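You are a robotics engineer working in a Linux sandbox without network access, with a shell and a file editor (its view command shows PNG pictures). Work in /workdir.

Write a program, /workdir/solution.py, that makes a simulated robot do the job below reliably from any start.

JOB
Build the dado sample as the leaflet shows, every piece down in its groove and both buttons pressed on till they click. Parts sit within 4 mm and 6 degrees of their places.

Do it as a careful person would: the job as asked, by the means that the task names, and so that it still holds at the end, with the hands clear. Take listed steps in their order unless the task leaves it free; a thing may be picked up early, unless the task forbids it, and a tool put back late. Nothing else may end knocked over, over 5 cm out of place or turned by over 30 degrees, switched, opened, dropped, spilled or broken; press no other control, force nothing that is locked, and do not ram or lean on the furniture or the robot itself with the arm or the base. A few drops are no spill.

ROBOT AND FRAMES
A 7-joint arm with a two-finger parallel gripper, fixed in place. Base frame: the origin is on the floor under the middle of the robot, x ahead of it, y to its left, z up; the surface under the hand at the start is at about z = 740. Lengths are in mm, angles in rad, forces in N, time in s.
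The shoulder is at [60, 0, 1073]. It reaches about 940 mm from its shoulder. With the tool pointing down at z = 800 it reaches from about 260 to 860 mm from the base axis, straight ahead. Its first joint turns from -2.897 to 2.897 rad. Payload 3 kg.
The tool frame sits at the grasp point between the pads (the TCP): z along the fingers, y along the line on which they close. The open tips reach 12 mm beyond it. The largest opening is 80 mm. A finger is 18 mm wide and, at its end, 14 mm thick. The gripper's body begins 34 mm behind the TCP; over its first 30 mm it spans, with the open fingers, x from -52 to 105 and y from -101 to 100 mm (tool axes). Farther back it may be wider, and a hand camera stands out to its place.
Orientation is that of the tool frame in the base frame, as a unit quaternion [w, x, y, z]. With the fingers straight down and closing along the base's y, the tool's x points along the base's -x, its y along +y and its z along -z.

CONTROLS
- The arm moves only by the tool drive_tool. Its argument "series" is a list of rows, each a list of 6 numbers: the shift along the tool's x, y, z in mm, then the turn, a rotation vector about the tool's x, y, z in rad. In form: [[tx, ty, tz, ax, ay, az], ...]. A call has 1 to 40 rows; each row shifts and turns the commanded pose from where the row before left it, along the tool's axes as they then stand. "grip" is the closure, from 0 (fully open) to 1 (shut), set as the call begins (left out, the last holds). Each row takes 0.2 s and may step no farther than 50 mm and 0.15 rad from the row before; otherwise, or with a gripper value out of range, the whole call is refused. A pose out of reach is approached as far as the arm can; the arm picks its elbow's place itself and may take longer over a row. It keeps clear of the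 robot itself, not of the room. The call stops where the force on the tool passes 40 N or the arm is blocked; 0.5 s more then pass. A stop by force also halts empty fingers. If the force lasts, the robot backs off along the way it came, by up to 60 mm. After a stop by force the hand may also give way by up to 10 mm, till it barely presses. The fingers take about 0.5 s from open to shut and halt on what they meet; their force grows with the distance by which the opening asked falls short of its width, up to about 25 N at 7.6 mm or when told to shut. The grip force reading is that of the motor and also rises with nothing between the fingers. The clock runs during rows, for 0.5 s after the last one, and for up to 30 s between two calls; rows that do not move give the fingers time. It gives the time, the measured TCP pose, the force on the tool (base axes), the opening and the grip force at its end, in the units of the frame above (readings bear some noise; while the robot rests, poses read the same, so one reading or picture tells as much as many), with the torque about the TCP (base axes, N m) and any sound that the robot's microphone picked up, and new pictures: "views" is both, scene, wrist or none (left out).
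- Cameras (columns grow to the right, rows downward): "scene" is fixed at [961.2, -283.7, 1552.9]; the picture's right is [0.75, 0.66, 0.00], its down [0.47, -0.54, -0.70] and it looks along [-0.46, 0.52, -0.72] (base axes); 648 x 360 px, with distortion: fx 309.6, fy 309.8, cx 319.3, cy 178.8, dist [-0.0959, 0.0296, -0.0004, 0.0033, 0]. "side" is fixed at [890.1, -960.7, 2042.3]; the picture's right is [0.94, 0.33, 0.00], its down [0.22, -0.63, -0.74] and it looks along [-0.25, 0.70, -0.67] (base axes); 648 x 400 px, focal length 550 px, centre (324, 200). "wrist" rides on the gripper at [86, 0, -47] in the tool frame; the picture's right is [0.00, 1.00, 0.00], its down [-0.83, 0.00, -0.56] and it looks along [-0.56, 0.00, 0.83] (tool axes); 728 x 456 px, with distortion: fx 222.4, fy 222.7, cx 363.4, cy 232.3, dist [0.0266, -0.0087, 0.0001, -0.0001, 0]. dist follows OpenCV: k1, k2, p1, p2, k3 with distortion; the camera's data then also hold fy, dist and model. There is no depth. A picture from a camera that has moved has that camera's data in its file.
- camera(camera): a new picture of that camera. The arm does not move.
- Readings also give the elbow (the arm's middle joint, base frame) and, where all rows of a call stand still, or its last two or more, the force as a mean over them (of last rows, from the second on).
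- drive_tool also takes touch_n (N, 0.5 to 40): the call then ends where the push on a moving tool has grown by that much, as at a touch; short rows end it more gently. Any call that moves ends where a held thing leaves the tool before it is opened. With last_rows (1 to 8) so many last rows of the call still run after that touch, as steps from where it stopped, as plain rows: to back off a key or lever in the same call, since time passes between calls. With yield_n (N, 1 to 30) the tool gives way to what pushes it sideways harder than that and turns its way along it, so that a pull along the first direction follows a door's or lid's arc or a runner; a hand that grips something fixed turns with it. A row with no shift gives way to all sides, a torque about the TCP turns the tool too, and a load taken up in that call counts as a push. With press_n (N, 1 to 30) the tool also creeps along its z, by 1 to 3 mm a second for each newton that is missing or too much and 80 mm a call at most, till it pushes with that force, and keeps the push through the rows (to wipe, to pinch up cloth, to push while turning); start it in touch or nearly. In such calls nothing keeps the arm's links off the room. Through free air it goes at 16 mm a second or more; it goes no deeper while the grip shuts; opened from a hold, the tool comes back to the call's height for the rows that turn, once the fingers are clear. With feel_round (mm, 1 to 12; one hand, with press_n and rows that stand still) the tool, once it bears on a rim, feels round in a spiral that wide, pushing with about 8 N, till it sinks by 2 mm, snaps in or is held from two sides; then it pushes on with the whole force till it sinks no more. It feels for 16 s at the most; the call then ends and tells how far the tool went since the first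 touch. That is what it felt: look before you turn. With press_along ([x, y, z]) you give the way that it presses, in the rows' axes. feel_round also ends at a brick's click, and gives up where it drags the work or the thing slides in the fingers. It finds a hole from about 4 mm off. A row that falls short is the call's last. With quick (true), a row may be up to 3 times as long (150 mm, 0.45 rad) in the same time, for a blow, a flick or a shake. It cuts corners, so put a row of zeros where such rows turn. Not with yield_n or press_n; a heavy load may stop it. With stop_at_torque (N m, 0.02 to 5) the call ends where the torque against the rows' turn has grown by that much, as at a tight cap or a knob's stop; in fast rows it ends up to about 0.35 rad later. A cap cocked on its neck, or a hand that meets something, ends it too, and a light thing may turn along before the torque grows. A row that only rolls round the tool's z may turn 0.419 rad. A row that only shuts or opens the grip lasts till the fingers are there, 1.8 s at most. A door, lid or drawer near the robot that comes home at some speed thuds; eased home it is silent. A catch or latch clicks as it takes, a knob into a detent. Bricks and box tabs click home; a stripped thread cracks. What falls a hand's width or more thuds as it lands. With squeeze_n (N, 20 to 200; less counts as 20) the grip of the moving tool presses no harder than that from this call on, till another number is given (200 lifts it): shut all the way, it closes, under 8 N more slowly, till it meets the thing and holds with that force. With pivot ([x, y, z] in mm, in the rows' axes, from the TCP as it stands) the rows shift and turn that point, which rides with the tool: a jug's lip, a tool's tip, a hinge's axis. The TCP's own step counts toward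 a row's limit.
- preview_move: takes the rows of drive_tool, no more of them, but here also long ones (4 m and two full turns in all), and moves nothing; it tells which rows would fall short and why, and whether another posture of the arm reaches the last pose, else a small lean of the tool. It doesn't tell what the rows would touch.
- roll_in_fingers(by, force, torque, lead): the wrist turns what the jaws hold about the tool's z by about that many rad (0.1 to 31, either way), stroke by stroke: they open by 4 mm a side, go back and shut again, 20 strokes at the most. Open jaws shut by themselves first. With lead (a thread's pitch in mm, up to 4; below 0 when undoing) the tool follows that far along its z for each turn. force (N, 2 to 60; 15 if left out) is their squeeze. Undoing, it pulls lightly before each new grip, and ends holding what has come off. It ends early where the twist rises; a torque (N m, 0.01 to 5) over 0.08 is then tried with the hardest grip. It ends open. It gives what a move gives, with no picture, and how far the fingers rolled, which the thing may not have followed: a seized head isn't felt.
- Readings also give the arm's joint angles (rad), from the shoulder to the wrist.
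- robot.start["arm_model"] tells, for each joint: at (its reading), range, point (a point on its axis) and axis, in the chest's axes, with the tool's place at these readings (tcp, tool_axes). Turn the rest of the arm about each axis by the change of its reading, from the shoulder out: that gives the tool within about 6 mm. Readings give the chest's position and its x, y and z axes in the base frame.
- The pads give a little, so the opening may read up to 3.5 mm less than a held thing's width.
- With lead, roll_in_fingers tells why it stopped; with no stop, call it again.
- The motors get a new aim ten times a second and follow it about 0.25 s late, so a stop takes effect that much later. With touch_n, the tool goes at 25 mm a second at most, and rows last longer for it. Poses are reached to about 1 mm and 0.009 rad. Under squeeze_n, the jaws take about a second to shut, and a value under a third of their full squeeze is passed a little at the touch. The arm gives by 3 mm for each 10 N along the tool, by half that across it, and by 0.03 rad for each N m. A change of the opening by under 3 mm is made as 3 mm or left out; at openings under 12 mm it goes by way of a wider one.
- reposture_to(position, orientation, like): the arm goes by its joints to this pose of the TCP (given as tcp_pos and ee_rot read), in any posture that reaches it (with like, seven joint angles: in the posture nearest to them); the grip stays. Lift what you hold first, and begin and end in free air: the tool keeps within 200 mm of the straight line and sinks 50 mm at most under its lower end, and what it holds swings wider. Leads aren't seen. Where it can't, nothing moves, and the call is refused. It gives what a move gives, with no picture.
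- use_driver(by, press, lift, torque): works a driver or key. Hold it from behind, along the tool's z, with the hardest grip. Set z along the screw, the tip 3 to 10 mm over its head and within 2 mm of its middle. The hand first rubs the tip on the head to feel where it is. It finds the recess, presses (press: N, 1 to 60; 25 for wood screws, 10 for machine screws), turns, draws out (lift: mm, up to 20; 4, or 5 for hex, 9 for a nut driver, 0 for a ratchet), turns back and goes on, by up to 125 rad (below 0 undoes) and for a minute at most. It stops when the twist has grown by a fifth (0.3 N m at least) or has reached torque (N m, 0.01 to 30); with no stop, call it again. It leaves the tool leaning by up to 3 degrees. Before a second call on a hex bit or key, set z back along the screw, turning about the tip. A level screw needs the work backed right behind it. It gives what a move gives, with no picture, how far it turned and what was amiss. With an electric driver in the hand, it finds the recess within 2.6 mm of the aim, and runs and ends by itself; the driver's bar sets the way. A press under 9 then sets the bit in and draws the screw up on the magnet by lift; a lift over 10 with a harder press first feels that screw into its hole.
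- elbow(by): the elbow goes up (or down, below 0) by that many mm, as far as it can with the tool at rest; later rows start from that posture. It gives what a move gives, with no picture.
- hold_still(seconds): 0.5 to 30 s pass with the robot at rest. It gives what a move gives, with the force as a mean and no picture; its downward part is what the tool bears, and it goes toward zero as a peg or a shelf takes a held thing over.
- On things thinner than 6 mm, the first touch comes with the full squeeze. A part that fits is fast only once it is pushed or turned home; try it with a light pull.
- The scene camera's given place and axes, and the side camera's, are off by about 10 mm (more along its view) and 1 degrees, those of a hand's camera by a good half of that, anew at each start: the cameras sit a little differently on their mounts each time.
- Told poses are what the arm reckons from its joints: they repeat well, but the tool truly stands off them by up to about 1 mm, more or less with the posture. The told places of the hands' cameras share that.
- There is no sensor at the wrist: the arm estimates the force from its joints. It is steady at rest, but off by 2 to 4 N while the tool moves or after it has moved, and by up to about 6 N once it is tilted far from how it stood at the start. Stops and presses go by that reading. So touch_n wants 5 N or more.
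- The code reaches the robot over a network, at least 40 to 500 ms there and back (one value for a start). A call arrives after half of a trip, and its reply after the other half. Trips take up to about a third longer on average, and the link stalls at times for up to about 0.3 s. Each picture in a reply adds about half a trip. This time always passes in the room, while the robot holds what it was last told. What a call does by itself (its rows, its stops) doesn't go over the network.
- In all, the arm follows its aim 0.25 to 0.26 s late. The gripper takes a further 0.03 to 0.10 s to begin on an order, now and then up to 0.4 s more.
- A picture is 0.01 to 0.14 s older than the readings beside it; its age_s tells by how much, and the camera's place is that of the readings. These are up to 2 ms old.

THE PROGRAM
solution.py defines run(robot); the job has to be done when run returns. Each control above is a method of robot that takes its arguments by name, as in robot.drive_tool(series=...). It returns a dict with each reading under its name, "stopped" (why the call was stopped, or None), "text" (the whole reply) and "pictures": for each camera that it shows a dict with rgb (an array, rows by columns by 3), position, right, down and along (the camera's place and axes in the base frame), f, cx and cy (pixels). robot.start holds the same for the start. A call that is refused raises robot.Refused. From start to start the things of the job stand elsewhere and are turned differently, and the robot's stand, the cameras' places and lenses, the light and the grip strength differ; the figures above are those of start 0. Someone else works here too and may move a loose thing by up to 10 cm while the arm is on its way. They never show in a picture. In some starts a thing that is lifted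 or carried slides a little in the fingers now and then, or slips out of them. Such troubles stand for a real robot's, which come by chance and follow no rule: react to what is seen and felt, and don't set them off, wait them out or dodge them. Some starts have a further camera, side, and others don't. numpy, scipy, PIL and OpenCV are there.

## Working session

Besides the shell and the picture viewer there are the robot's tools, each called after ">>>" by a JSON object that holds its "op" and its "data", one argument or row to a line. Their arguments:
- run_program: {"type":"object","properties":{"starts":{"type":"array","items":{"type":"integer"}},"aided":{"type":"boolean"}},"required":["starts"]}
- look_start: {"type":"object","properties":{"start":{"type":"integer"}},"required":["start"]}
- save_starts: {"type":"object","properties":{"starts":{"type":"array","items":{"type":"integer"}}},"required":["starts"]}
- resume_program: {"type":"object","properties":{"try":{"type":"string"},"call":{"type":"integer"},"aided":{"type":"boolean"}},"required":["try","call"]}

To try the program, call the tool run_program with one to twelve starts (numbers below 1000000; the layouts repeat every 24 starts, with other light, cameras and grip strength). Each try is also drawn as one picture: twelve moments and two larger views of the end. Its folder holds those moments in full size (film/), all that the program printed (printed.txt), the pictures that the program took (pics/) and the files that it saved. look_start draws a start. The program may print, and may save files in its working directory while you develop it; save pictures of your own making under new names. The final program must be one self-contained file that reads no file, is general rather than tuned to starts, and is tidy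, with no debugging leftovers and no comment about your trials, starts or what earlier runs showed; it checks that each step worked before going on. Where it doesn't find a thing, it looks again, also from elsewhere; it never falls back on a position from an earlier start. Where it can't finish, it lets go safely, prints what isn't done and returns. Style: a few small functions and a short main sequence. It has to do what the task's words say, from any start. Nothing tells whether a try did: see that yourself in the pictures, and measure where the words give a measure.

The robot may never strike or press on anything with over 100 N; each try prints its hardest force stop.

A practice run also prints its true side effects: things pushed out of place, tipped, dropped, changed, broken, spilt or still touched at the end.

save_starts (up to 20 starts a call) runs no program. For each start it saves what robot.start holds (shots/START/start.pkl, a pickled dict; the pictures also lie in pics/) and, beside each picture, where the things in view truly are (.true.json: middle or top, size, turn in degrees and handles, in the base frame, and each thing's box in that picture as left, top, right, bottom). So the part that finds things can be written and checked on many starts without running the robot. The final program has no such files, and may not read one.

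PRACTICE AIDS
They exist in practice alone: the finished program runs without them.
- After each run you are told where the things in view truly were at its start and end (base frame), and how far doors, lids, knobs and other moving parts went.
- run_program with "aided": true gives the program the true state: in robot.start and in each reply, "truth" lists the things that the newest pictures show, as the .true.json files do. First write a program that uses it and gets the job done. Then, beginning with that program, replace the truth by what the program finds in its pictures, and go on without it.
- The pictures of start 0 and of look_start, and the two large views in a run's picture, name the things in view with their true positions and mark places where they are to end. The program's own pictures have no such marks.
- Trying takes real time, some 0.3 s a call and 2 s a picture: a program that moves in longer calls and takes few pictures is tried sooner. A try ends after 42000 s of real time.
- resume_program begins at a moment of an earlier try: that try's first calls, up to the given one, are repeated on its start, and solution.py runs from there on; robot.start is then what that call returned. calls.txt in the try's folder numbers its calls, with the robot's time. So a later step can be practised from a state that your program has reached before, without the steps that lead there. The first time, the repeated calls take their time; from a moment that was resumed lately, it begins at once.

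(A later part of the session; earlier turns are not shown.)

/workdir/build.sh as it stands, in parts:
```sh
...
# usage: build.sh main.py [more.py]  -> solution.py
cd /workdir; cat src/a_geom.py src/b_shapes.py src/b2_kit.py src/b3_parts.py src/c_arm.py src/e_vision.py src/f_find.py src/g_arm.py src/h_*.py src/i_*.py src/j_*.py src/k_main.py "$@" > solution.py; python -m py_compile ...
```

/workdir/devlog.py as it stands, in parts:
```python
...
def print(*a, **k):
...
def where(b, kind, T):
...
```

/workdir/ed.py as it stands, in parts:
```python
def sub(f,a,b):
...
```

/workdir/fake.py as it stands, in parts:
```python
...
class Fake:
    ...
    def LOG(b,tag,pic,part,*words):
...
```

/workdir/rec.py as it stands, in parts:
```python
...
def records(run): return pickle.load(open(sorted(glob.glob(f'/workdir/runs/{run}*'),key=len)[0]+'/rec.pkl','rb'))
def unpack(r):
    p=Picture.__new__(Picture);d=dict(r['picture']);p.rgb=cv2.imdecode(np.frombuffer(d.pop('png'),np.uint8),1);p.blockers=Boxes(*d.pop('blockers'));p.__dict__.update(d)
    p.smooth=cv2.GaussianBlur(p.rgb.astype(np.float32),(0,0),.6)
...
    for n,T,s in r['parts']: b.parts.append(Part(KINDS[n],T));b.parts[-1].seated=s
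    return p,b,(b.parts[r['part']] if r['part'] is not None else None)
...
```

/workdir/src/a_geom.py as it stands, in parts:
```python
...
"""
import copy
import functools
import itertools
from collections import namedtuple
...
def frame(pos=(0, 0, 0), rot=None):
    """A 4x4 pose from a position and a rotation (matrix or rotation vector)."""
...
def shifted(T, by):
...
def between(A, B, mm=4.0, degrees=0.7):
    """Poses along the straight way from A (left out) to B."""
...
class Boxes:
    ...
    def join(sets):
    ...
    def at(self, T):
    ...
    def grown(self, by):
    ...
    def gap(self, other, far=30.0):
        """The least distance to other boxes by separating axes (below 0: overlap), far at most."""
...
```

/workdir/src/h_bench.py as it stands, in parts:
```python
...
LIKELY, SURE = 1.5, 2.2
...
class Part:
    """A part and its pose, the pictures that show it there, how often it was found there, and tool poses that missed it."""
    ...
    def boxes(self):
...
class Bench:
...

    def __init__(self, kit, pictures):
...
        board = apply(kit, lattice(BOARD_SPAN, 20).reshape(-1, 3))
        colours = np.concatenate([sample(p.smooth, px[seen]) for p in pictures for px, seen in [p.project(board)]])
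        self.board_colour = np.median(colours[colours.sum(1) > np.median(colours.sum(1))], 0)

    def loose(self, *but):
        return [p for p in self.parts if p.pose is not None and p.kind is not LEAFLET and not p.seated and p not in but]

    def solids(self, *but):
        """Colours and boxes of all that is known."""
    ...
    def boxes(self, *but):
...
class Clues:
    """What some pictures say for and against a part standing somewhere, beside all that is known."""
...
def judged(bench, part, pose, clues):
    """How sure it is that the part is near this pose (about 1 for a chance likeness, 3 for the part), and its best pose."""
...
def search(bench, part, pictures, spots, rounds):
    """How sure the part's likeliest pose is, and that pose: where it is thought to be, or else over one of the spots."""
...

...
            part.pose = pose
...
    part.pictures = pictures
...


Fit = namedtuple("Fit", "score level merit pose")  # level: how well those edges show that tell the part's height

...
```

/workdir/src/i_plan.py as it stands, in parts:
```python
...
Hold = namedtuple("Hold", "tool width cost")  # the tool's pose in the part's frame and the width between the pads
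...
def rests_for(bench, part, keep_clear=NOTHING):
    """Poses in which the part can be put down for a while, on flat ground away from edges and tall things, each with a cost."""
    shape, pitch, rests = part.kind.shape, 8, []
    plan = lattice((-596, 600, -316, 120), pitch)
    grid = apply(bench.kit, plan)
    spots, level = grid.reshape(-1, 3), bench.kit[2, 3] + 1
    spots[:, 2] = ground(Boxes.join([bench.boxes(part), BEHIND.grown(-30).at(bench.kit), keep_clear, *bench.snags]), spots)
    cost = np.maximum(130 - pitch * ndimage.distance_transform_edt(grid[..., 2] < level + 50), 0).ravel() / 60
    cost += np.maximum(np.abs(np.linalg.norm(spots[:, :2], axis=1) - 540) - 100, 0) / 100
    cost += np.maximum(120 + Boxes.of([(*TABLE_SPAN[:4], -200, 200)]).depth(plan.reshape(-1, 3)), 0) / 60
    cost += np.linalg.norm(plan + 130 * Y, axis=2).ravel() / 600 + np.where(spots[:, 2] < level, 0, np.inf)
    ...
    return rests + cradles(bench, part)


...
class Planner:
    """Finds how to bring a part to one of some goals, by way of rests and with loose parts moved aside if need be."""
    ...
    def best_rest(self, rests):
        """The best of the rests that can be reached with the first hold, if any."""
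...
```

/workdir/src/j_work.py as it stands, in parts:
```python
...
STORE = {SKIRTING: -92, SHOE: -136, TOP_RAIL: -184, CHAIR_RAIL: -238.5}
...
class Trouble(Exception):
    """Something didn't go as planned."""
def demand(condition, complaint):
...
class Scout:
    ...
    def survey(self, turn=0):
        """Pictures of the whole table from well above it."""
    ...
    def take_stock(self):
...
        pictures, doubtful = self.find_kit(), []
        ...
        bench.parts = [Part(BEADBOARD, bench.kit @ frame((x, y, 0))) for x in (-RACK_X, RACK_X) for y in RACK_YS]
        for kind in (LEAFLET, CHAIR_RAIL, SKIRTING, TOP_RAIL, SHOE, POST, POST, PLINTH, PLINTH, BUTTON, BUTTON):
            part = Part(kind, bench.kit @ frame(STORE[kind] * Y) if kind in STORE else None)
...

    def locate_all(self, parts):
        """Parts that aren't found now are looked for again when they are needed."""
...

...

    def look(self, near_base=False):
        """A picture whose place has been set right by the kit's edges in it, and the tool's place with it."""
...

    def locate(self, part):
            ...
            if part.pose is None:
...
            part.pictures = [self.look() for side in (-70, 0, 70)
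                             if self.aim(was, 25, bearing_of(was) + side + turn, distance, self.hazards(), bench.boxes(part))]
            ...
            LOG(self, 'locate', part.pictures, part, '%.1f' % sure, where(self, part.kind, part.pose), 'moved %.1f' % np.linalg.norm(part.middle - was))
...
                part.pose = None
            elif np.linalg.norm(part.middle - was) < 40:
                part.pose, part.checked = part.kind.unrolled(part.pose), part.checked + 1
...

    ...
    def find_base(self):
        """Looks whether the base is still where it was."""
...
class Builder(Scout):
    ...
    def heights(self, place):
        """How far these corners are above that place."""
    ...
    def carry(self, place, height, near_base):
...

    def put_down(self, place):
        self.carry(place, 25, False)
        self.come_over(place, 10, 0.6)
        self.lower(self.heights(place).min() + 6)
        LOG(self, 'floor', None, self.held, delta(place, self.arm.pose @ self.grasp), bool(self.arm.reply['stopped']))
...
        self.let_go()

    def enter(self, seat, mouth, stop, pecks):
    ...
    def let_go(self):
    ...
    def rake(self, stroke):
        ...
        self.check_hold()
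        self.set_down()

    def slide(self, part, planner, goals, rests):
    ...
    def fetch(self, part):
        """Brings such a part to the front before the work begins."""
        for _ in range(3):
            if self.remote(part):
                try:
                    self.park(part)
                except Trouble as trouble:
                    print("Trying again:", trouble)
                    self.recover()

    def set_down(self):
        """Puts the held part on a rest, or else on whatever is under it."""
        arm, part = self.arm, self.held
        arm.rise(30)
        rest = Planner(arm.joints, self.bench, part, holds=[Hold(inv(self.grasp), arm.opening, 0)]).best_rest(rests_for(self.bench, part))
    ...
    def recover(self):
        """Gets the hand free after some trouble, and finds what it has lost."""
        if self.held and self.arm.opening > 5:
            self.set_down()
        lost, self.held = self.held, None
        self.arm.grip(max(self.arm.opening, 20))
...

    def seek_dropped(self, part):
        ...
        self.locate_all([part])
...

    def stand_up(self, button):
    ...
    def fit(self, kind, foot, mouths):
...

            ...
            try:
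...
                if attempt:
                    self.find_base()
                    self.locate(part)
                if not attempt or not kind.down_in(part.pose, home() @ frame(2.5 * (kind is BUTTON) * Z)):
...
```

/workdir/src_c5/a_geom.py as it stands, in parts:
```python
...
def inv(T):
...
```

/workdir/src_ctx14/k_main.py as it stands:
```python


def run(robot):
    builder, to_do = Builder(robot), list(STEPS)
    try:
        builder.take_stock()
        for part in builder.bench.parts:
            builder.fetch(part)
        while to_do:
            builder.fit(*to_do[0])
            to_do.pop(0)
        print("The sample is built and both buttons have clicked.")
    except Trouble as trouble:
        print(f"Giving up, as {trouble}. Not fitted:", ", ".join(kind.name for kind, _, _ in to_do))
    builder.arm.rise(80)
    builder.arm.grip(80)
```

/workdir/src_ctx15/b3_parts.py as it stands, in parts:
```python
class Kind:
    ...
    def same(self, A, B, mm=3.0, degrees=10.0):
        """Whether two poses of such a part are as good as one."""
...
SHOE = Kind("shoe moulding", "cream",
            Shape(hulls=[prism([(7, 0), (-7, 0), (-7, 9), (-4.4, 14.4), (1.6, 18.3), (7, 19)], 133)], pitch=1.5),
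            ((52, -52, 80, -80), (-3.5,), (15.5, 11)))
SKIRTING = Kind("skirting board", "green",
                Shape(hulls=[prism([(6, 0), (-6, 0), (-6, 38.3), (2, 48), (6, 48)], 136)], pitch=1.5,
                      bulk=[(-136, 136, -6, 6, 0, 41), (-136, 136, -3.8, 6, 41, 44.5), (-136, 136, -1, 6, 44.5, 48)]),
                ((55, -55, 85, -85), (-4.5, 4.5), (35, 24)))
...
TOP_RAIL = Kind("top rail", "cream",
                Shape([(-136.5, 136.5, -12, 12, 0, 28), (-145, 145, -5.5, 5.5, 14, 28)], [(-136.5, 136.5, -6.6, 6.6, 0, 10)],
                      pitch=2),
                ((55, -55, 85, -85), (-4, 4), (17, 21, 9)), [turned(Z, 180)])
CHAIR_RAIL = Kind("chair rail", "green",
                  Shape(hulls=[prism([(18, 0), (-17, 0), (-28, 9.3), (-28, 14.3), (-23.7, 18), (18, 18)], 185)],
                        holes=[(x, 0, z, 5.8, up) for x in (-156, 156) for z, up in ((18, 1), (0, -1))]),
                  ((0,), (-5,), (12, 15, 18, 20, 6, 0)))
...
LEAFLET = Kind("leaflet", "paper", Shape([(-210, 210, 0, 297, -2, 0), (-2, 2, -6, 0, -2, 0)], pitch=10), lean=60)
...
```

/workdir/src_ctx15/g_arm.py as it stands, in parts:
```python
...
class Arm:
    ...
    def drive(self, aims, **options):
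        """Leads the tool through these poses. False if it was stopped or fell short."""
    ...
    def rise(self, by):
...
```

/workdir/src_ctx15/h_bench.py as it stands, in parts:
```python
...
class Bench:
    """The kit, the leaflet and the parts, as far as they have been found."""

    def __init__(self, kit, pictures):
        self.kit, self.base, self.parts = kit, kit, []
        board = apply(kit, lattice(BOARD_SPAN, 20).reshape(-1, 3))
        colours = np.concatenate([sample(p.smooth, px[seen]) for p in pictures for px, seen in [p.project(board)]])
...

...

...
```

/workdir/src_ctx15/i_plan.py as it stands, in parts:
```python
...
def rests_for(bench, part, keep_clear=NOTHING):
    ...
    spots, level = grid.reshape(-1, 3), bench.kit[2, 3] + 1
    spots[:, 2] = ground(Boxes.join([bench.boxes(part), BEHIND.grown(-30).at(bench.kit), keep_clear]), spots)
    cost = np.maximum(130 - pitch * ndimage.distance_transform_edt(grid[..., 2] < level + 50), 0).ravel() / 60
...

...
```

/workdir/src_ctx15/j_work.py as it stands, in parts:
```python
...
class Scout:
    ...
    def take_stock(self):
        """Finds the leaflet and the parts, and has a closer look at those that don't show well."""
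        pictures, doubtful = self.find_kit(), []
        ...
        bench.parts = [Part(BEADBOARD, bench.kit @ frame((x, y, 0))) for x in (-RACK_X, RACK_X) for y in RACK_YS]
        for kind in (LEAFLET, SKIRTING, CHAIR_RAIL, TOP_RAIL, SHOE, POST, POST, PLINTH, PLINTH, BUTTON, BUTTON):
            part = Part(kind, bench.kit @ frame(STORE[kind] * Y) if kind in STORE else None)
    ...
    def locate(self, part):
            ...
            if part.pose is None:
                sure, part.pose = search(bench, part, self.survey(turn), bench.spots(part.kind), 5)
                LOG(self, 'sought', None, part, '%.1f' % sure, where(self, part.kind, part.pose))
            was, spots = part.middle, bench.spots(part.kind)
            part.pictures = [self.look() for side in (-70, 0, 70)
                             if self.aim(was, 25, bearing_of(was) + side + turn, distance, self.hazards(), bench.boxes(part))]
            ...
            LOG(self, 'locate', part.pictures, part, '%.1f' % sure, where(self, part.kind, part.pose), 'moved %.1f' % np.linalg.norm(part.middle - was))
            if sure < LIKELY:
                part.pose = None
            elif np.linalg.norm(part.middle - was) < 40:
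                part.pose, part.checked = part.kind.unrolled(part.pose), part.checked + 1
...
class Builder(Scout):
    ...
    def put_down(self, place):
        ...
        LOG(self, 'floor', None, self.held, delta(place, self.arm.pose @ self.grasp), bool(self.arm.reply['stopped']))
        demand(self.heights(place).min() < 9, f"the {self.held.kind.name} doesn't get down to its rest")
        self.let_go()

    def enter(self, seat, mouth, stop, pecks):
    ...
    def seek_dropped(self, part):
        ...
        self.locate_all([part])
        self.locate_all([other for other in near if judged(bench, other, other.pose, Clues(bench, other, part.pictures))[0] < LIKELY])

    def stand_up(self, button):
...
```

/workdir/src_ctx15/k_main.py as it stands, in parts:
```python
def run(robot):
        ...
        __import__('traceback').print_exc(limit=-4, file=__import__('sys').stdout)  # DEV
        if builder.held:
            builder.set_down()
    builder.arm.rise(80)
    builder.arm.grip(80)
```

```bash
cd /workdir; diff -r src src_ctx15 && echo "src unchanged"; cat > e1.py <<'E'
from ed import sub
sub('a_geom.py','import functools\n','import copy\nimport functools\n')
sub('h_bench.py','''    """The kit, the leaflet and the parts, as far as they have been found."""

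    def __init__(self, kit, pictures):
        self.kit, self.base, self.parts = kit, kit, []
''','''    """The kit, the leaflet and the parts, as far as they have been found, and snags: room where something was in the way."""

    def __init__(self, kit, pictures):
        self.kit, self.base, self.parts, self.snags = kit, kit, [], []
''')
sub('h_bench.py','''Fit = namedtuple(''','''def seek(bench, part, pictures):
    """Searches the whole table for a lost part; if need be, also where a smaller one may have been mistaken for a piece of it."""
    kind, others = part.kind, copy.copy(bench)
    sure, part.pose = search(bench, part, pictures, bench.spots(kind), 5)
    smaller = [p for p in bench.loose() if p.kind.colour == kind.colour and p.kind.shape.size.max() < kind.shape.size.max()]
    if sure < LIKELY and smaller:
        others.parts = [p for p in bench.parts if p not in smaller]
        sure, pose = search(others, part, pictures, bench.spots(kind), 3)
        if sure > SURE:
            part.pose = pose
            for mistaken in [p for p in smaller if p.boxes.gap(part.boxes) < -4]:
                mistaken.pose, mistaken.checked = None, 0
                seek(bench, mistaken, pictures)
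    part.pictures = pictures
    bench.sure = sure  # DEV


Fit = namedtuple(''')
sub('i_plan.py','BEHIND.grown(-30).at(bench.kit), keep_clear])','BEHIND.grown(-30).at(bench.kit), keep_clear, *bench.snags])')
sub('j_work.py','''        """Finds the leaflet and the parts, and has a closer look at those that don't show well."""''','''        """Finds the leaflet and the parts, long ones first, and has a closer look at those that don't show well."""''')
sub('j_work.py','(LEAFLET, SKIRTING, CHAIR_RAIL, TOP_RAIL,','(LEAFLET, CHAIR_RAIL, SKIRTING, TOP_RAIL,')
sub('j_work.py','''    def look(self, near_base=False):''','''    def check(self, parts, pictures):
        """Locates those of the parts that these pictures don't show where they are thought to be."""
        self.locate_all([part for part in parts if part.pose is None
                         or judged(self.bench, part, part.pose, Clues(self.bench, part, pictures))[0] < LIKELY])

    def look(self, near_base=False):''')
sub('j_work.py','''                sure, part.pose = search(bench, part, self.survey(turn), bench.spots(part.kind), 5)
                LOG(self, 'sought', None, part, '%.1f' % sure, where(self, part.kind, part.pose))
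            was, spots = part.middle, bench.spots(part.kind)
''','''                seek(bench, part, self.survey(turn))
                LOG(self, 'sought', None, part, '%.1f' % bench.sure, where(self, part.kind, part.pose))
            thought, was, spots = part.pose, part.middle, bench.spots(part.kind)
''')
sub('j_work.py','''            if sure < LIKELY:
                part.pose = None
''','''            unmoved = turn == 0 and not part.kind.round and part.kind.same(part.pose, thought)
            if sure < LIKELY - 0.3 * unmoved:
                part.pose = None
''')
sub('j_work.py','''        demand(self.heights(place).min() < 9, f"the {self.held.kind.name} doesn't get down to its rest")
        self.let_go()
''','''        if self.heights(place).min() > 9:
            self.bench.snags.append(self.held.kind.shape.bulk.at(place).grown(15))
            raise Trouble(f"the {self.held.kind.name} doesn't get down to its rest")
        self.let_go()
''')
sub('j_work.py','''        self.locate_all([other for other in near if judged(bench, other, other.pose, Clues(bench, other, part.pictures))[0] < LIKELY])
''','''        self.check(near, part.pictures)
''')
sub('j_work.py','''                if attempt:
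                    self.find_base()
''','''                if attempt in (3, 6):
                    self.check([p for p in bench.parts if p.kind is not LEAFLET and not p.seated], self.survey())
                if attempt:
                    self.find_base()
''')
E
python e1.py; sed -i 's/;b.parts=\[\]$/;b.parts=[];b.snags=[]/' rec.py; grep -n "snags" rec.py; grep -n "def set_down" -A14 src/j_work.py; cat fake.py | head -80
```

```text
src unchanged
7:    b=Bench.__new__(Bench);b.kit,b.board_colour,b.base=r['kit'],r['board'],r.get('base',r['kit']);b.parts=[];b.snags=[]
390:    def set_down(self):
391-        """Puts the held part on a rest, or else on whatever is under it."""
392-        arm, part = self.arm, self.held
393-        arm.rise(30)
394-        rest = Planner(arm.joints, self.bench, part, holds=[Hold(inv(self.grasp), arm.opening, 0)]).best_rest(rests_for(self.bench, part))
395-        try:
396-            demand(rest is not None, "there is no rest")
397-            self.put_down(rest)
398-        except Trouble:
399-            if arm.opening > 5:
400-                arm.drive(between(arm.pose, shifted(arm.pose, -400 * Z)), touch_n=6)
401-                self.let_go()
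402-
403-    def recover(self):
404-        """Gets the hand free after some trouble, and finds what it has lost."""
# offline smoke test: the real control code on an ideal arm with oracle vision.  python fake.py DROP_RATE seed ...
import lib,t8,t48,traceback,builtins
from lib import *
G=lib.__dict__;exec(open('src/k_main.py').read(),G)
class Refused(Exception): pass
class Fake:
    Refused=Refused
    def __init__(s,layout,rng,rate):
        _,s.K,s.w=t8.world(layout);s.rng,s.rate,s.events=rng,rate,[]
        if sum(p.kind is BUTTON for p in s.w.parts)<2: s.w.parts.append(Part(BUTTON,s.K@frame((-480,-200,-12))))
        st=survey(layout)[0];s.J=Kinematics(st);s.q=np.array(st['joint angles']);s.T=s.J.chain(s.q)[0];s.cam=inv(tcp(st))@camera_pose(st['pictures']['wrist'])
        s.data,s.open,s.held,s.n,s.hit,s.moves=st['pictures']['wrist'],80,None,0,set(),int(rng.random()<3*rate);s.start={**st,**s.camera('wrist')}
    def reply(s,stopped=None,**k):
        s.n+=1;x,y,z,w=Rotation.from_matrix(s.T[:3,:3]).as_quat()
        return {'tcp_pos':s.T[:3,3].copy(),'ee_rot':[w,x,y,z],'gripper_width':s.open,'gripper_force':0,'ft_force':[0,0,0],'joint angles':s.q.copy(),'stopped':stopped,'t':s.n,**k}
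    def camera(s,camera):
        C=s.T@s.cam;return s.reply(pictures={'wrist':{**s.data,'position':C[:3,3],'right':C[:3,0],'down':C[:3,1],'along':C[:3,2]}})
    def put(s,q,T):
        s.q,s.T=q,T
        if s.held: s.held.pose=T@s.g
    def touching(s):
        hand=Boxes.join([hand_boxes(round(s.open)).at(s.T),s.J.links(s.q)])
        if hand.gap(s.w.boxes(s.held),1)<-2.6: return [p for p in s.w.parts if p is not s.held and hand.gap(p.boxes,1)<-2.6] or ['fixed']
        return []
    def slips(s):
        if not s.held or s.rng.random()>s.rate/2: return
        p=s.held;T=t48.dropped(s.w,p,s.rng,p.middle)
        if T is None: return
        p.pose,s.held,s.open=T,None,0;s.events.append('DROP %s %s up %s'%(p.kind.name[:5],apply(inv(s.K),p.middle).round(),T[2,:3].round(1)));return 'the held thing left the tool'
    def reposture_to(s,position,orientation,like):
        w,x,y,z=orientation;T=frame(position,Rotation.from_quat([x,y,z,w]).as_matrix())
        for q in stepped(s.q,np.array(like),.1):
            s.put(q,s.J.chain(q)[0])
            for p in s.touching(): s.note(p,'in travel')
        s.put(np.array(like),T)
        if s.moves and not s.held and s.rng.random()<.03:
            p=min((p for p in s.w.loose() if p.kind is not BEADBOARD and p.middle[2]<860),key=lambda p:np.linalg.norm(p.middle-T[:3,3]),default=None)
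            new=p and t48.moved(s.w,p,s.rng,p.middle)
            if new is not None: s.moves=0;p.pose=new;s.events.append('MOVE %s %s'%(p.kind.name[:5],apply(inv(s.K),p.middle).round()))
        return s.reply(s.slips())
    def note(s,p,how):
        if (p,how) not in s.hit: s.hit.add((p,how));s.events.append('HIT %s %s'%(p if p=='fixed' else p.kind.name[:5],how))
    def drive_tool(s,series,grip=None,touch_n=None,press_n=None,press_along=None,squeeze_n=None):
        assert 1<=len(series)<=40 and all(np.linalg.norm(r[:3])<=50 and np.linalg.norm(r[3:])<=.15 for r in series)
        if grip is not None:
            want=80*(1-grip)
            if s.held and want>s.open:
                p,s.held=s.held,None;at=apply(inv(s.K),p.pose[:3,3])
                p.seated=any(k is p.kind and np.linalg.norm((at-f)[:2])<4 and abs(at[2]-f[2])<9 for k,f,_ in STEPS) or p.kind is BEADBOARD and abs(at[1])<4 and abs(at[0])<130
                if p.seated: p.pose=min((s.K@frame(f)@l for k,f,_ in STEPS if k is p.kind for l in k.alike),key=lambda T:sum(apart(T,p.pose)))
                elif p.kind is not BUTTON: p.pose=levelled(p.kind,p.pose,s.w.boxes(p))
            if not s.held:
                s.open=want
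                for p in s.w.parts:
                    if want==0 and p.boxes.gap(Boxes.of([(-9,9,-2,2,-6,10)]).at(s.T))<0:
                        s.held,s.g,p.seated=p,inv(s.T)@p.pose,False;s.open=p.kind.shape.size[np.abs(s.g[1,:3]).argmax()]-1
        T0=s.T
        for row in series:
            T=s.T@frame(row[:3],np.array(row[3:]));q=s.J.solve(T,s.q)
            if q is None: q=s.J.solve(T,s.q,10)
            if q is None: q=s.J.posture(T)
            if q is None:
                s.events.append('SHORT')
                if os.environ.get('V'): sys.stdout.write('SHORT q %s at %s row %s reach %s\n'%(s.q.round(2),s.T[:3,3].round(),np.round(row,2),s.J.within_reach(T)))
                return s.reply()
            old=s.q,s.T;s.put(q,T)
            if touch_n and s.held and row[2]!=0 and T[2,3]<old[1][2,3]:
                at=apply(inv(s.K),s.held.pose[:3,3]);seat=[f[2] for k,f,_ in STEPS if k is s.held.kind and np.linalg.norm((at-f)[:2])<5]
                if (at[2]<seat[0] if seat else s.held.boxes.gap(s.w.boxes(s.held),1)<-1): s.put(*old);return s.reply('touch')
            if touch_n==12 or press_n: continue
            hits=s.touching()
            if touch_n and touch_n>=15 and hits: s.put(*old);return s.reply('touch',heard='snap')
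            if touch_n and hits: s.put(*old);return s.reply('touch')
            for p in hits: s.note(p,'in rows')
        if touch_n==12 or press_n:
            hand=s.held.kind.shape.bulk.at(T0@s.g) if s.held else hand_boxes(round(s.open)).at(T0);d=(s.T-T0)[:3,3]*(1,1,0)
            p=min(s.w.loose(s.held),key=lambda p:hand.at(frame(14*unit(d))).gap(p.boxes))
            p.pose=levelled(p.kind,shifted(p.pose,d-max(0,hand.gap(p.boxes))*unit(d)),s.w.boxes(p));s.events.append(('rake ' if s.held else 'shove ')+p.kind.name[:5])
        return s.reply()
def play(seed,rate):
```

```bash
cd /workdir; cat > e2.py <<'E'
from ed import sub
sub('j_work.py','''    def put_down(self, place):
        self.carry(place, 25, False)
''','''    def put_down(self, place):
        """Puts the held part on a rest. One where that fails stays among the snags."""
        self.bench.snags.append(self.held.kind.shape.bulk.at(place).grown(15))
        self.carry(place, 25, False)
''')
sub('j_work.py','''        if self.heights(place).min() > 9:
            self.bench.snags.append(self.held.kind.shape.bulk.at(place).grown(15))
            raise Trouble(f"the {self.held.kind.name} doesn't get down to its rest")
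        self.let_go()
''','''        demand(self.heights(place).min() < 9, f"the {self.held.kind.name} doesn't get down to its rest")
        self.bench.snags.pop()
        self.let_go()
''')
sub('j_work.py','''        arm.rise(30)
        rest = Planner(arm.joints, self.bench, part, holds=[Hold(inv(self.grasp), arm.opening, 0)]).best_rest(rests_for(self.bench, part))
        try:
            demand(rest is not None, "there is no rest")
            self.put_down(rest)
        except Trouble:
            if arm.opening > 5:
                arm.drive(between(arm.pose, shifted(arm.pose, -400 * Z)), touch_n=6)
                self.let_go()
''','''        for _ in range(3):
            if self.held and arm.opening > 5:
                arm.rise(30)
                planner = Planner(arm.joints, self.bench, part, holds=[Hold(inv(self.grasp), arm.opening, 0)])
                rest = planner.best_rest(rests_for(self.bench, part))
                with contextlib.suppress(Trouble):
                    demand(rest is not None, "there is no rest")
                    self.put_down(rest)
        if self.held and arm.opening > 5:
            arm.drive(between(arm.pose, shifted(arm.pose, -400 * Z)), touch_n=6)
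            self.let_go()
''')
sub('j_work.py','''        if self.held and self.arm.opening > 5:
            self.set_down()
        lost,''','''        self.set_down()
        lost,''')
sub('a_geom.py','import copy\n','import contextlib\nimport copy\n')
sub('k_main.py','''        if builder.held:
            builder.set_down()
''','''        builder.set_down()
''')
E
python e2.py; sed -n 80,200p fake.py; cat > t81.py <<'E'
# stock with the new order, and the self-healing seek, on recorded surveys
from rec import *
for run in sys.argv[1:]:
    R=records(run);S=[r for r in R if r['tag']=='survey'];S=[r for r in S if r['t']==S[0]['t']]
    P=[unpack(r)[0] for r in S];_,old,_=unpack(S[0]);_,b,_=unpack(S[0]);B=type('B',(),dict(bench=b))
    if run.endswith('59'):
        ch=[p for p in old.parts if p.kind is CHAIR_RAIL][0];ch.pose=None;t0=time.time();seek(old,ch,P)
        print('seek %.0fs'%(time.time()-t0),[(p.kind.name[:5],where(B,p.kind,p.pose)) for p in old.parts if p.kind in (CHAIR_RAIL,SKIRTING)])
    b.parts=b.parts[:8];t0=time.time();out=[]
    for kind in (LEAFLET, CHAIR_RAIL, SKIRTING, TOP_RAIL, SHOE):
        part = Part(kind, b.kit @ frame(STORE[kind] * Y) if kind in STORE else None)
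        sure, part.pose = search(b, part, P, b.spots(kind), 4);b.parts.append(part)
        same=any(kind.same(q.pose,part.pose,6,12) for q in old.parts if q.kind is kind and q.pose is not None)
        out.append('%s %.1f'%(kind.name[:4],sure)+('' if same else where(B,kind,part.pose)))
    t1=time.time();sc=['%.1f'%judged(old,q,q.pose,Clues(old,q,P))[0] for q in old.parts[:8]]
    print(run,'%.0fs'%(t1-t0),' '.join(out),'| rack',*sc,'%.0fs'%(time.time()-t1),flush=True)
E
export OMP_NUM_THREADS=1; (python t81.py 039_start59 038_start25 038_start28 038_start30 > o1.txt 2>&1 &  python t81.py 038_start37 038_start43 039_start58 032_start32 032_start35 > o2.txt 2>&1; wait); cat o1.txt o2.txt
```

```text
def play(seed,rate):
    rng=np.random.default_rng(seed);F=Fake(seed%24,rng,rate);W=F.w;t0=time.time()
    def visible(t,pics):
        pts=np.r_[t.middle[None],.8*apply(t.pose,t.kind.shape.corners)[::max(1,len(t.kind.shape.corners)//8)]+.2*t.middle]
        return any((p.project(pts)[1]&~Boxes.join([W.boxes(t),p.blockers]).hides(p.pose[:3,3],pts)).mean()>.3 for p in pics)
    def free(bench,part):
        return [t for t in W.parts if t.kind is part.kind and not any(o is not part and o.kind is t.kind and o.pose is not None and np.linalg.norm(o.middle-t.middle)<8 for o in bench.parts)]
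    def near(kind,pose,mm):
        t=min((t for t in W.parts if t.kind is kind),key=lambda t:np.linalg.norm(t.middle-apply(pose,kind.shape.middle)))
        return min((t.pose@l for l in kind.alike),key=lambda T:apart(T,pose)[1]) if kind.same(t.pose,pose,mm,12) else None
    def search(bench,part,pictures,spots,rounds):
        Bench.last=bench
        c=[t for t in free(bench,part) if (t.kind is LEAFLET or visible(t,pictures)) and (len(spots) and np.linalg.norm((spots-t.middle)[:,:2],axis=1).min()<15 or part.pose is not None and np.linalg.norm(part.middle-t.middle)<20)]
        if not c: return np.float64(.8),frame(spots[0]) if len(spots) else part.pose
        t=min(c,key=lambda t:0 if part.pose is None else np.linalg.norm(t.middle-part.middle))
        return np.float64(1.7 if rng.random()<.03 else 2.5),t.pose.copy()
    def fitted(bench,part,pose,pictures,reaches):
        T=near(part.kind,pose,10);return (np.float64(.1),pose) if T is None else (np.float64(.6),T)
    def shown(shape,pose,pictures,hiders):
        return np.float64(.05 if near(next(k for k in t8.KINDS.values() if k.shape is shape),pose,3) is None else .6)
    def LOG(b,tag,pic,part,*words):
        if os.environ.get('V') and tag not in('held','peck','down','grip','after','hover','stock'): builtins.print(tag,part and part.kind.name,*words)
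    G.update(search=search,fitted=fitted,shown=shown,judged=lambda b,p,pose,c:(lambda m,T:(4*m,T))(*fitted(b,p,pose,0,0)),Clues=lambda *a:None,align=lambda *a:np.eye(4),LOG=LOG,
             in_hand=lambda b,p,pic,sl:(np.float64(.5),near(p.kind,p.pose,10) if near(p.kind,p.pose,10) is not None else p.pose),spot_board=lambda p:(F.K,1),calibrate=lambda p,k:(np.eye(4),F.K,.5),
             register=lambda *a:(.5,np.eye(4),np.eye(4)),print=lambda *a:F.events.append(' '.join(map(str,a)).replace('Trying again: ','~')))
    exec(open('devlog.py').read().split('def plan_words')[1].split('def snapshot')[0].join(['def plan_words','']),G);Bench.note=''
    try: G['run'](F)
    except Exception: F.events.append('CRASH '+traceback.format_exc()[-700:])
    if 'Giving' in F.events[-1]+''.join(F.events[-3:]): b=Bench.last;pickle.dump((seed%24,[(p.kind.name,p.pose,p.seated) for p in b.parts]),open(f'cache/fail{seed}.pkl','wb'))
    ev=[e if e not in F.events[max(0,k-2):k] else "+" for k,e in enumerate(F.events)];F.events=[e.split('. Not fitted')[0] for e in ev]
    print('==',seed,'seated',sum(p.seated for p in W.parts),'calls',F.n,'%.0fs'%(time.time()-t0),'|'.join(F.events).replace('The sample is built and both buttons have clicked.','OK').replace('~the held thing left the tool','~'),flush=True)
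if __name__=='__main__':
    for a in sys.argv[2:]: play(int(a),float(sys.argv[1]))
seek 27s [('skirt', '@(-0,-92,24) tilt 0 yaw -0'), ('chair', '@(-55,-264,9) tilt 0 yaw -4')]
039_start59 54s leaf 2.0 chai 2.9@(-56,-262,8) tilt 1 yaw 176 skir 2.2 top  1.7 shoe 2.1 | rack 1.4 1.3 1.5 1.3 1.6 1.5 1.5 1.7 8s
038_start25 26s leaf 2.3 chai 3.0 skir 3.0 top  2.1 shoe 2.4 | rack 1.9 2.0 1.9 1.5 1.9 1.8 1.9 2.0 8s
038_start28 36s leaf 2.5 chai 2.9 skir 2.5 top  1.9 shoe 2.1 | rack 1.5 1.8 1.7 1.6 1.9 1.6 1.5 1.8 8s
038_start30 15s leaf 2.3 chai 2.9 skir 2.7 top  2.3 shoe 2.5 | rack 1.6 1.6 1.7 1.6 1.9 1.6 1.7 2.0 8s
038_start37 28s leaf 2.7 chai 2.7 skir 2.8 top  2.2 shoe 2.6 | rack 1.8 2.0 1.7 1.7 2.0 2.1 1.9 2.0 8s
038_start43 9s leaf 2.5 chai 3.3 skir 3.0 top  2.2 shoe 2.6 | rack 2.0 2.1 1.9 1.8 2.0 1.9 1.9 2.1 8s
039_start58 9s leaf 2.6 chai 3.0 skir 2.9 top  2.4 shoe 2.8 | rack 1.9 1.6 1.8 1.6 2.1 2.1 1.8 2.1 8s
032_start32 24s leaf 2.5@(-301,215,120) tilt 60 yaw -10 chai 2.7 skir 3.1 top  2.1 shoe 2.4 | rack 1.6 1.9 1.7 1.3 2.0 1.9 1.8 1.8 8s
032_start35 25s leaf 2.4 chai 3.2 skir 2.9 top  2.2 shoe 2.3 | rack 1.6 2.0 1.7 1.5 2.1 2.0 1.8 2.0 9s
```

```bash
cd /workdir; export OMP_NUM_THREADS=1; (python fake.py 0.05 $(seq 0 11) > f1.txt 2>&1 &); (python fake.py 0.05 $(seq 12 23) > f2.txt 2>&1 &); grep -E " after | base  |Trying|peck" runs/039_start58/log.txt | sed -E 's/ 0\.[0-9]+ 0\.[0-9]+ 0\.[0-9]+ 0\.[0-9]+//' | cut -c1-170 | head -90
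```

```text
 451  173    peck shoe  5 [0. 0.] [-0.2 -0.1 7.3|-0 1 3] -> [-0.1 0.2 3.4|-2 -2 1] 3.6 True
 467  183    peck shoe  5 [-0.7  0.1] [-0.5 0.1 7.4|-0 -3 2] -> [-0.9 -0.2 -0.4|-1 1 1] -0.3 True
 478  195 #17 after shoe  0 0.60 [0.1 0.4 0.1|-0 -1 -1] 0.37 0.39 base 0.48 [-0.1 0.3 -0.0|0 0 0]
 513  229    peck skirt 10 [0. 0.] [-0.1 0.0 12.7|-2 1 -3] -> [-0.5 -0.1 -0.2|-1 2 -1] 0.0 True
 525  241 #21 after skirt 0 0.52 [0.4 0.1 -0.3|0 -3 -6] base 0.47 [-0.1 0.3 -0.0|-0 0 0]
 557  280    peck post 38 [0. 0.] [0.1 0.2 40.3|4 -3 1] -> [0.0 0.6 27.4|4 -3 1] 27.5 False
 569  288    peck post 22 [0. 0.] [-0.2 0.0 24.4|4 -4 2] -> [-0.2 0.2 0.7|5 -1 2] 0.8 True
 572  290 #25 after post None 0.56 [0.3 0.1 -0.2|-0 2 7] base 0.39 [-0.0 0.3 -0.0|-0 0 -0]
 606  336    peck post 38 [0. 0.] [0.2 0.2 40.6|3 -0 -3] -> [-0.2 -0.6 26.7|3 -0 -3] 26.7 False
 619  350    peck post 22 [0. 0.] [-0.1 0.2 24.2|3 1 -4] -> [-0.2 -0.1 0.4|3 3 -4] 0.4 True
 622  353 #29 after post None 0.53 [-0.1 0.2 -0.1|1 0 -2] base 0.27 [-0.4 0.2 -0.0|-0 0 0]
 715  469    peck plint 138 [0. 0.] [0.2 -0.0 140.3|-2 -1 5] -> [0.0 -0.1 12.8|-1 0 3] 12.8 False
 735  490    peck plint 10 [0. 0.] [-0.4 -0.4 12.3|-4 0 -4] -> [-0.2 -0.3 -0.3|-4 0 -4] -0.3 True
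 738  492 #38 after plint None 0.53 [0.1 -0.0 0.1|2 -2 0] base 0.32 [0.2 0.5 -0.0|0 0 2]
 901  663    peck plint 138 [0. 0.] [-0.2 0.1 140.9|5 1 1] -> [-0.1 0.5 14.7|2 0 0] 14.7 False
 913  672    peck plint 10 [0. 0.] [0.1 0.0 12.9|1 0 0] -> [-0.0 -0.3 0.1|1 0 0] 0.1 True
 917  674 #52 after plint None 0.25 [-0.3 0.0 0.1|1 1 -1] base 0.32 [-2.6 0.7 -0.0|0 0 -5]
 922  681 #53 after plint 0 0.24 [-1.3 -0.4 -0.3|3 -2 -2] base 0.43 [-2.8 0.3 -0.0|0 0 -3]
 926  685 #54 after plint 35 0.32 [-1.6 -0.5 4.7|-8 -36 -2] base 0.52 [-2.7 0.4 0.0|-0 0 -3]
 933  693 #55 after plint -35 0.51 [-0.5 -0.1 -1.0|-0 -3 -2] base 0.44 [-2.8 0.4 0.0|-0 -0 -3]
Trying again: the beadboard doesn't come up
 980  738    base  0.50 [-2.4 0.4 0.0|-0 0 -3]
 987  742    base  0.49 [-2.5 0.5 0.0|-0 0 -3]
1053  804    peck beadb 140 [0. 0.] [0.0 0.2 142.5|-1 4 5] -> [1.3 0.3 16.9|-1 4 5] 17.0 False
1089  825    peck beadb 12 [0. 0.] [0.0 0.4 14.8|-1 3 4] -> [-0.4 0.1 -0.2|-1 3 4] -0.1 True
1093  827 #66 after beadb None 0.05 [0.0 0.0 4.0|-1 40 0] 0.00 0.05 -0.02 0.03 base 0.43 [-2.2 0.5 0.0|-0 0 -3]
1099  834 #67 after beadb 0 0.54 [-0.1 -0.1 0.0|-1 2 -0] base 0.44 [-2.2 0.8 0.0|-0 0 -2]
1141  868    peck beadb 122 [0. 0.] [-0.0 0.3 125.0|3 -4 2] -> [-0.3 -0.2 17.1|3 -4 2] 17.2 False
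1176  890    peck beadb 12 [0. 0.] [0.4 -0.4 13.6|3 -4 3] -> [0.2 0.2 0.0|3 -4 3] 0.1 True
1182  892 #71 after beadb None 0.47 [0.1 -0.3 -0.3|1 2 0] base 0.37 [-2.3 0.4 0.0|-0 0 -4]
1241  938    peck beadb 122 [0. 0.] [-0.4 0.3 125.1|4 1 -3] -> [-0.9 0.4 16.7|4 1 -3] 16.8 False
1257  946    peck beadb 12 [0. 0.] [0.2 -0.0 14.7|4 1 -3] -> [-0.0 0.1 0.4|4 1 -3] 0.4 True
1261  949 #75 after beadb None 0.52 [-0.0 -0.2 0.2|-1 1 2] base 0.36 [-2.9 0.7 0.0|-0 0 -3]
1316  995    peck beadb 122 [0. 0.] [0.1 0.2 123.9|1 0 -3] -> [0.3 -0.0 15.7|1 0 -3] 15.8 False
1341 1011    peck beadb 12 [0. 0.] [0.2 -0.0 14.6|2 0 -3] -> [0.1 0.4 0.3|2 0 -3] 0.3 True
1345 1013 #79 after beadb None 0.52 [0.0 0.1 0.2|0 0 4] base 0.38 [-2.6 0.7 0.0|-0 0 -3]
1401 1056    peck beadb 122 [0. 0.] [-0.1 -0.0 124.8|0 -1 1] -> [0.3 0.5 16.8|-0 1 1] 16.8 False
1433 1065    peck beadb 12 [0. 0.] [-0.2 0.1 14.3|-2 -1 0] -> [-0.0 0.4 -0.2|-1 1 0] -0.1 True
1438 1067 #83 after beadb None 0.31 [0.0 0.0 -0.1|-1 -0 2] base 0.40 [-2.8 0.5 0.0|-0 0 -4]
1481 1100    peck beadb 122 [0. 0.] [-0.2 -0.1 124.7|1 -1 -6] -> [-0.1 -0.1 16.8|1 -1 -6] 16.8 False
1528 1114    peck beadb 12 [0. 0.] [-0.0 0.3 14.8|2 -1 -6] -> [0.1 0.3 0.1|1 1 -6] 0.2 True
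1534 1116 #87 after beadb None 0.36 [-0.1 0.1 -0.6|-4 -6 -1] base 0.38 [-2.7 0.8 0.0|-0 0 -4]
1592 1165    peck beadb 122 [0. 0.] [-0.1 0.2 124.0|3 -0 0] -> [-0.0 -0.7 15.8|3 -0 0] 15.8 False
1614 1174    peck beadb 12 [0. 0.] [0.0 -0.3 14.9|2 -0 -1] -> [-0.4 -0.6 -0.1|2 -0 -1] -0.1 True
1619 1177 #91 after beadb None 0.38 [0.0 -0.1 -0.2|3 -2 1] base 0.35 [-2.4 0.9 0.0|-0 0 -6]
Trying again: the held thing left the tool; the commanded pose is now the measured one
1682 1244    base  0.40 [-2.6 0.6 0.0|-0 0 -4]
1686 1248    base  0.37 [-3.0 0.6 0.0|-0 0 -5]
1792 1340    peck beadb 140 [0. 0.] [0.2 0.1 142.2|3 3 2] -> [0.8 0.1 126.9|3 3 2] 127.0 False
1845 1356    peck beadb 122 [0. 0.] [-0.4 -0.0 124.0|2 3 1] -> [0.8 0.2 16.8|5 8 2] 17.0 False
1900 1374    peck beadb 12 [0. 0.] [0.1 -0.2 14.6|3 2 1] -> [0.3 0.4 0.5|3 2 1] 0.6 True
1905 1377 #108 after beadb None 0.00 [0.0 -0.1 8.0|5 0 1] 0.00 -0.02 -0.00 0.00 base 0.43 [-2.5 0.6 0.0|-0 0 -5]
1910 1384 #109 after beadb 0 0.37 [-0.1 -0.0 -0.0|-0 2 -0] base 0.35 [-2.7 0.3 0.0|-0 0 -3]
1965 1433    peck top r 28 [0. 0.] [0.4 0.0 30.4|1 -2 4] -> [0.7 0.1 18.9|1 -2 4] 19.2 False
1986 1445    peck top r 14 [0. 0.] [0.2 -0.1 16.5|-4 -2 2] -> [-0.5 -0.6 -0.2|-4 4 2] 0.5 True
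1999 1457 #115 after top r 0 0.66 [0.2 -0.4 -0.4|-4 -1 4] base 0.39 [-2.6 0.5 0.0|-0 0 -4]
2064 1516    peck chair 28 [0. 0.] [0.2 -0.0 30.3|-1 4 6] -> [-0.3 0.7 -0.7|2 0 8] -0.6 True
2075 1526 #122 after chair 0 0.55 [-0.2 0.4 -0.1|-9 2 6] base 0.40 [-2.6 0.5 0.0|-0 0 -5]
2125 1578    peck butto 10 [0. 0.] [0.2 0.0 12.2|-0 -0 -3] -> [0.2 0.0 2.5|-0 -0 -3] 2.5 True
2209 1650    peck butto 10 [0. 0.] [0.3 -0.1 12.5|-3 1 -0] -> [0.5 -0.4 1.6|-3 1 -0] 1.6 True
```

```bash
cd /workdir; awk '$1>=738 && $1<=935' runs/039_start58/log.txt | cut -c1-210; head -3 runs/039_start58/calls.log | cut -c1-300
```

```text
 738  492 #38 after plint None 0.53 [0.1 -0.0 0.1|2 -2 0] 0.53 0.15 0.15 0.38 base 0.32 [0.2 0.5 -0.0|0 0 2]
 757  517 #41 locate plint 3.2 @(-474,-119,-4) tilt 90 yaw -74 moved 0.3
 765  517    plan plint lean 0/0 gap 3.1/3.0 at [ 0. -7. 31.] w31 VIA @(-380,-156,8) tilt 90 yaw 120 BLOCKED by bead
 767  517    plan beadb lean 0/0 gap 12.0/12.0 at [  0.  -0. 111.] w40 @(340,-180,61) tilt 0 yaw 90
 775  534 #42 hover beadb 0.40 0.40 [0.9 -0.3 -0.0|-0 -0 -5]
 779  540    down beadb [0.4 0.1 -0.2|-3 -2 -2] None 60.1
 780  542    grip beadb [0.4 0.1 0.7|-3 -2 -2] 40.6 38.9
 794  552 #43 held beadb 0.40 [-0.9 -0.2 0.8|3 -4 -0] 0.57/0.48/0.40 0.41/0.11/0.26 0.56/0.49/0.39 1.7 [0.5 0.1 0.4|0 27 -0] base 0.04 [-0.0 -0.0 -0.0|0 0 -0] [-0.8 -0.1 0.2|5 -1 1]
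 798  557    floor beadb [0.7 -0.2 1.0|-1 -6 1] True
 806  560    plan plint lean 0/0 gap 3.1/3.0 at [ 0. -7. 31.] w31 VIA @(-380,-156,8) tilt 90 yaw 120
 814  572 #44 hover plint 0.56 0.37 [0.0 -0.1 -0.1|-0 -1 0]
 820  584    down plint [0.0 -0.4 -0.7|-2 -6 -5] None 38.5
 822  586    grip plint [0.0 -0.4 -0.6|-2 -6 -5] 30.2 38.4
 831  592 #45 held plint 0.40 [0.3 0.0 0.0|-0 -5 0] 0.56/0.54/0.40 0.26/0.16/0.15 0.56/0.55/0.41 2.4 [0.1 0.0 0.1|-0 -8 0] base 0.00 [0.0 -0.0 0.0|0 -0 0] [-0.4 -0.5 -0.1|2 -0 0]
 838  598    floor plint [-0.0 -0.5 0.4|-6 1 1] True
 858  624 #48 locate plint 3.4 @(-380,-157,8) tilt 90 yaw 120 moved 0.7
 860  624    plan plint lean 55/-35 gap 3.1/2.1 at [ 0. -9. 54.] w31 @(156,-26,51) tilt 0 yaw 0
 865  631 #49 hover plint 0.62 0.57 [-0.0 -0.1 0.1|-0 2 -0]
 868  637    down plint [0.2 -0.1 -0.3|4 -2 -5] None 39.0
 870  638    grip plint [0.2 -0.1 -0.3|4 -2 -5] 30.2 38.1
 886  649 #50 held plint 0.49 [-0.1 0.0 -0.1|0 -0 -0] 0.64/0.50/0.49 0.44/0.17/0.35 0.64/0.48/0.48 14.1 [0.5 0.0 -0.3|0 -18 -0] base 0.38 [-2.8 -0.1 -0.0|-0 -0 -6] [0.7 3.3 -0.3|6 -3 4]
 901  663    peck plint 138 [0. 0.] [-0.2 0.1 140.9|5 1 1] -> [-0.1 0.5 14.7|2 0 0] 14.7 False
 904  664 #51 held plint 0.35 [0.2 0.0 -0.1|-0 0 0] 0.46/0.31/0.35 0.48/0.35/0.39 0.47/0.37/0.35 2.4 [1.9 0.1 -0.6|-0 -41 0] base 0.37 [-2.7 -0.1 -0.0|0 0 -4] [0.7 3.0 -0.8|6 0 5]
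 913  672    peck plint 10 [0. 0.] [0.1 0.0 12.9|1 0 0] -> [-0.0 -0.3 0.1|1 0 0] 0.1 True
 917  674 #52 after plint None 0.25 [-0.3 0.0 0.1|1 1 -1] 0.25 0.08 0.16 0.12 base 0.32 [-2.6 0.7 -0.0|0 0 -5]
 922  681 #53 after plint 0 0.24 [-1.3 -0.4 -0.3|3 -2 -2] 0.24 0.05 0.23 0.12 base 0.43 [-2.8 0.3 -0.0|0 0 -3]
 926  685 #54 after plint 35 0.32 [-1.6 -0.5 4.7|-8 -36 -2] 0.21 0.15 0.32 0.17 base 0.52 [-2.7 0.4 0.0|-0 0 -3]
 933  693 #55 after plint -35 0.51 [-0.5 -0.1 -1.0|-0 -3 -2] 0.51 0.35 0.31 0.27 base 0.44 [-2.8 0.4 0.0|-0 -0 -3]
 934  693    plan beadb lean 10/10 gap 12.0/5.6 at [  5.   0. 111.] w12 @(-129,1,79) tilt 0 yaw -0
1 1.2 drive 1 [0. 0. 0.] {'grip': 0.0} q 1.26 -0.09 0.29 2.17 0.03 1.05 1.54 at [65.6, 518.0, 1070.4] F [0.0, 0.0, 0.0] w 80.1 
   keys {}
2 2.3 drive 2 [ 0. -0.  0.] {} q 1.26 -0.09 0.29 2.17 0.03 1.05 1.54 at [65.6, 518.0, 1070.5] F [0.0, 0.0, 0.0] w 80.1 
```

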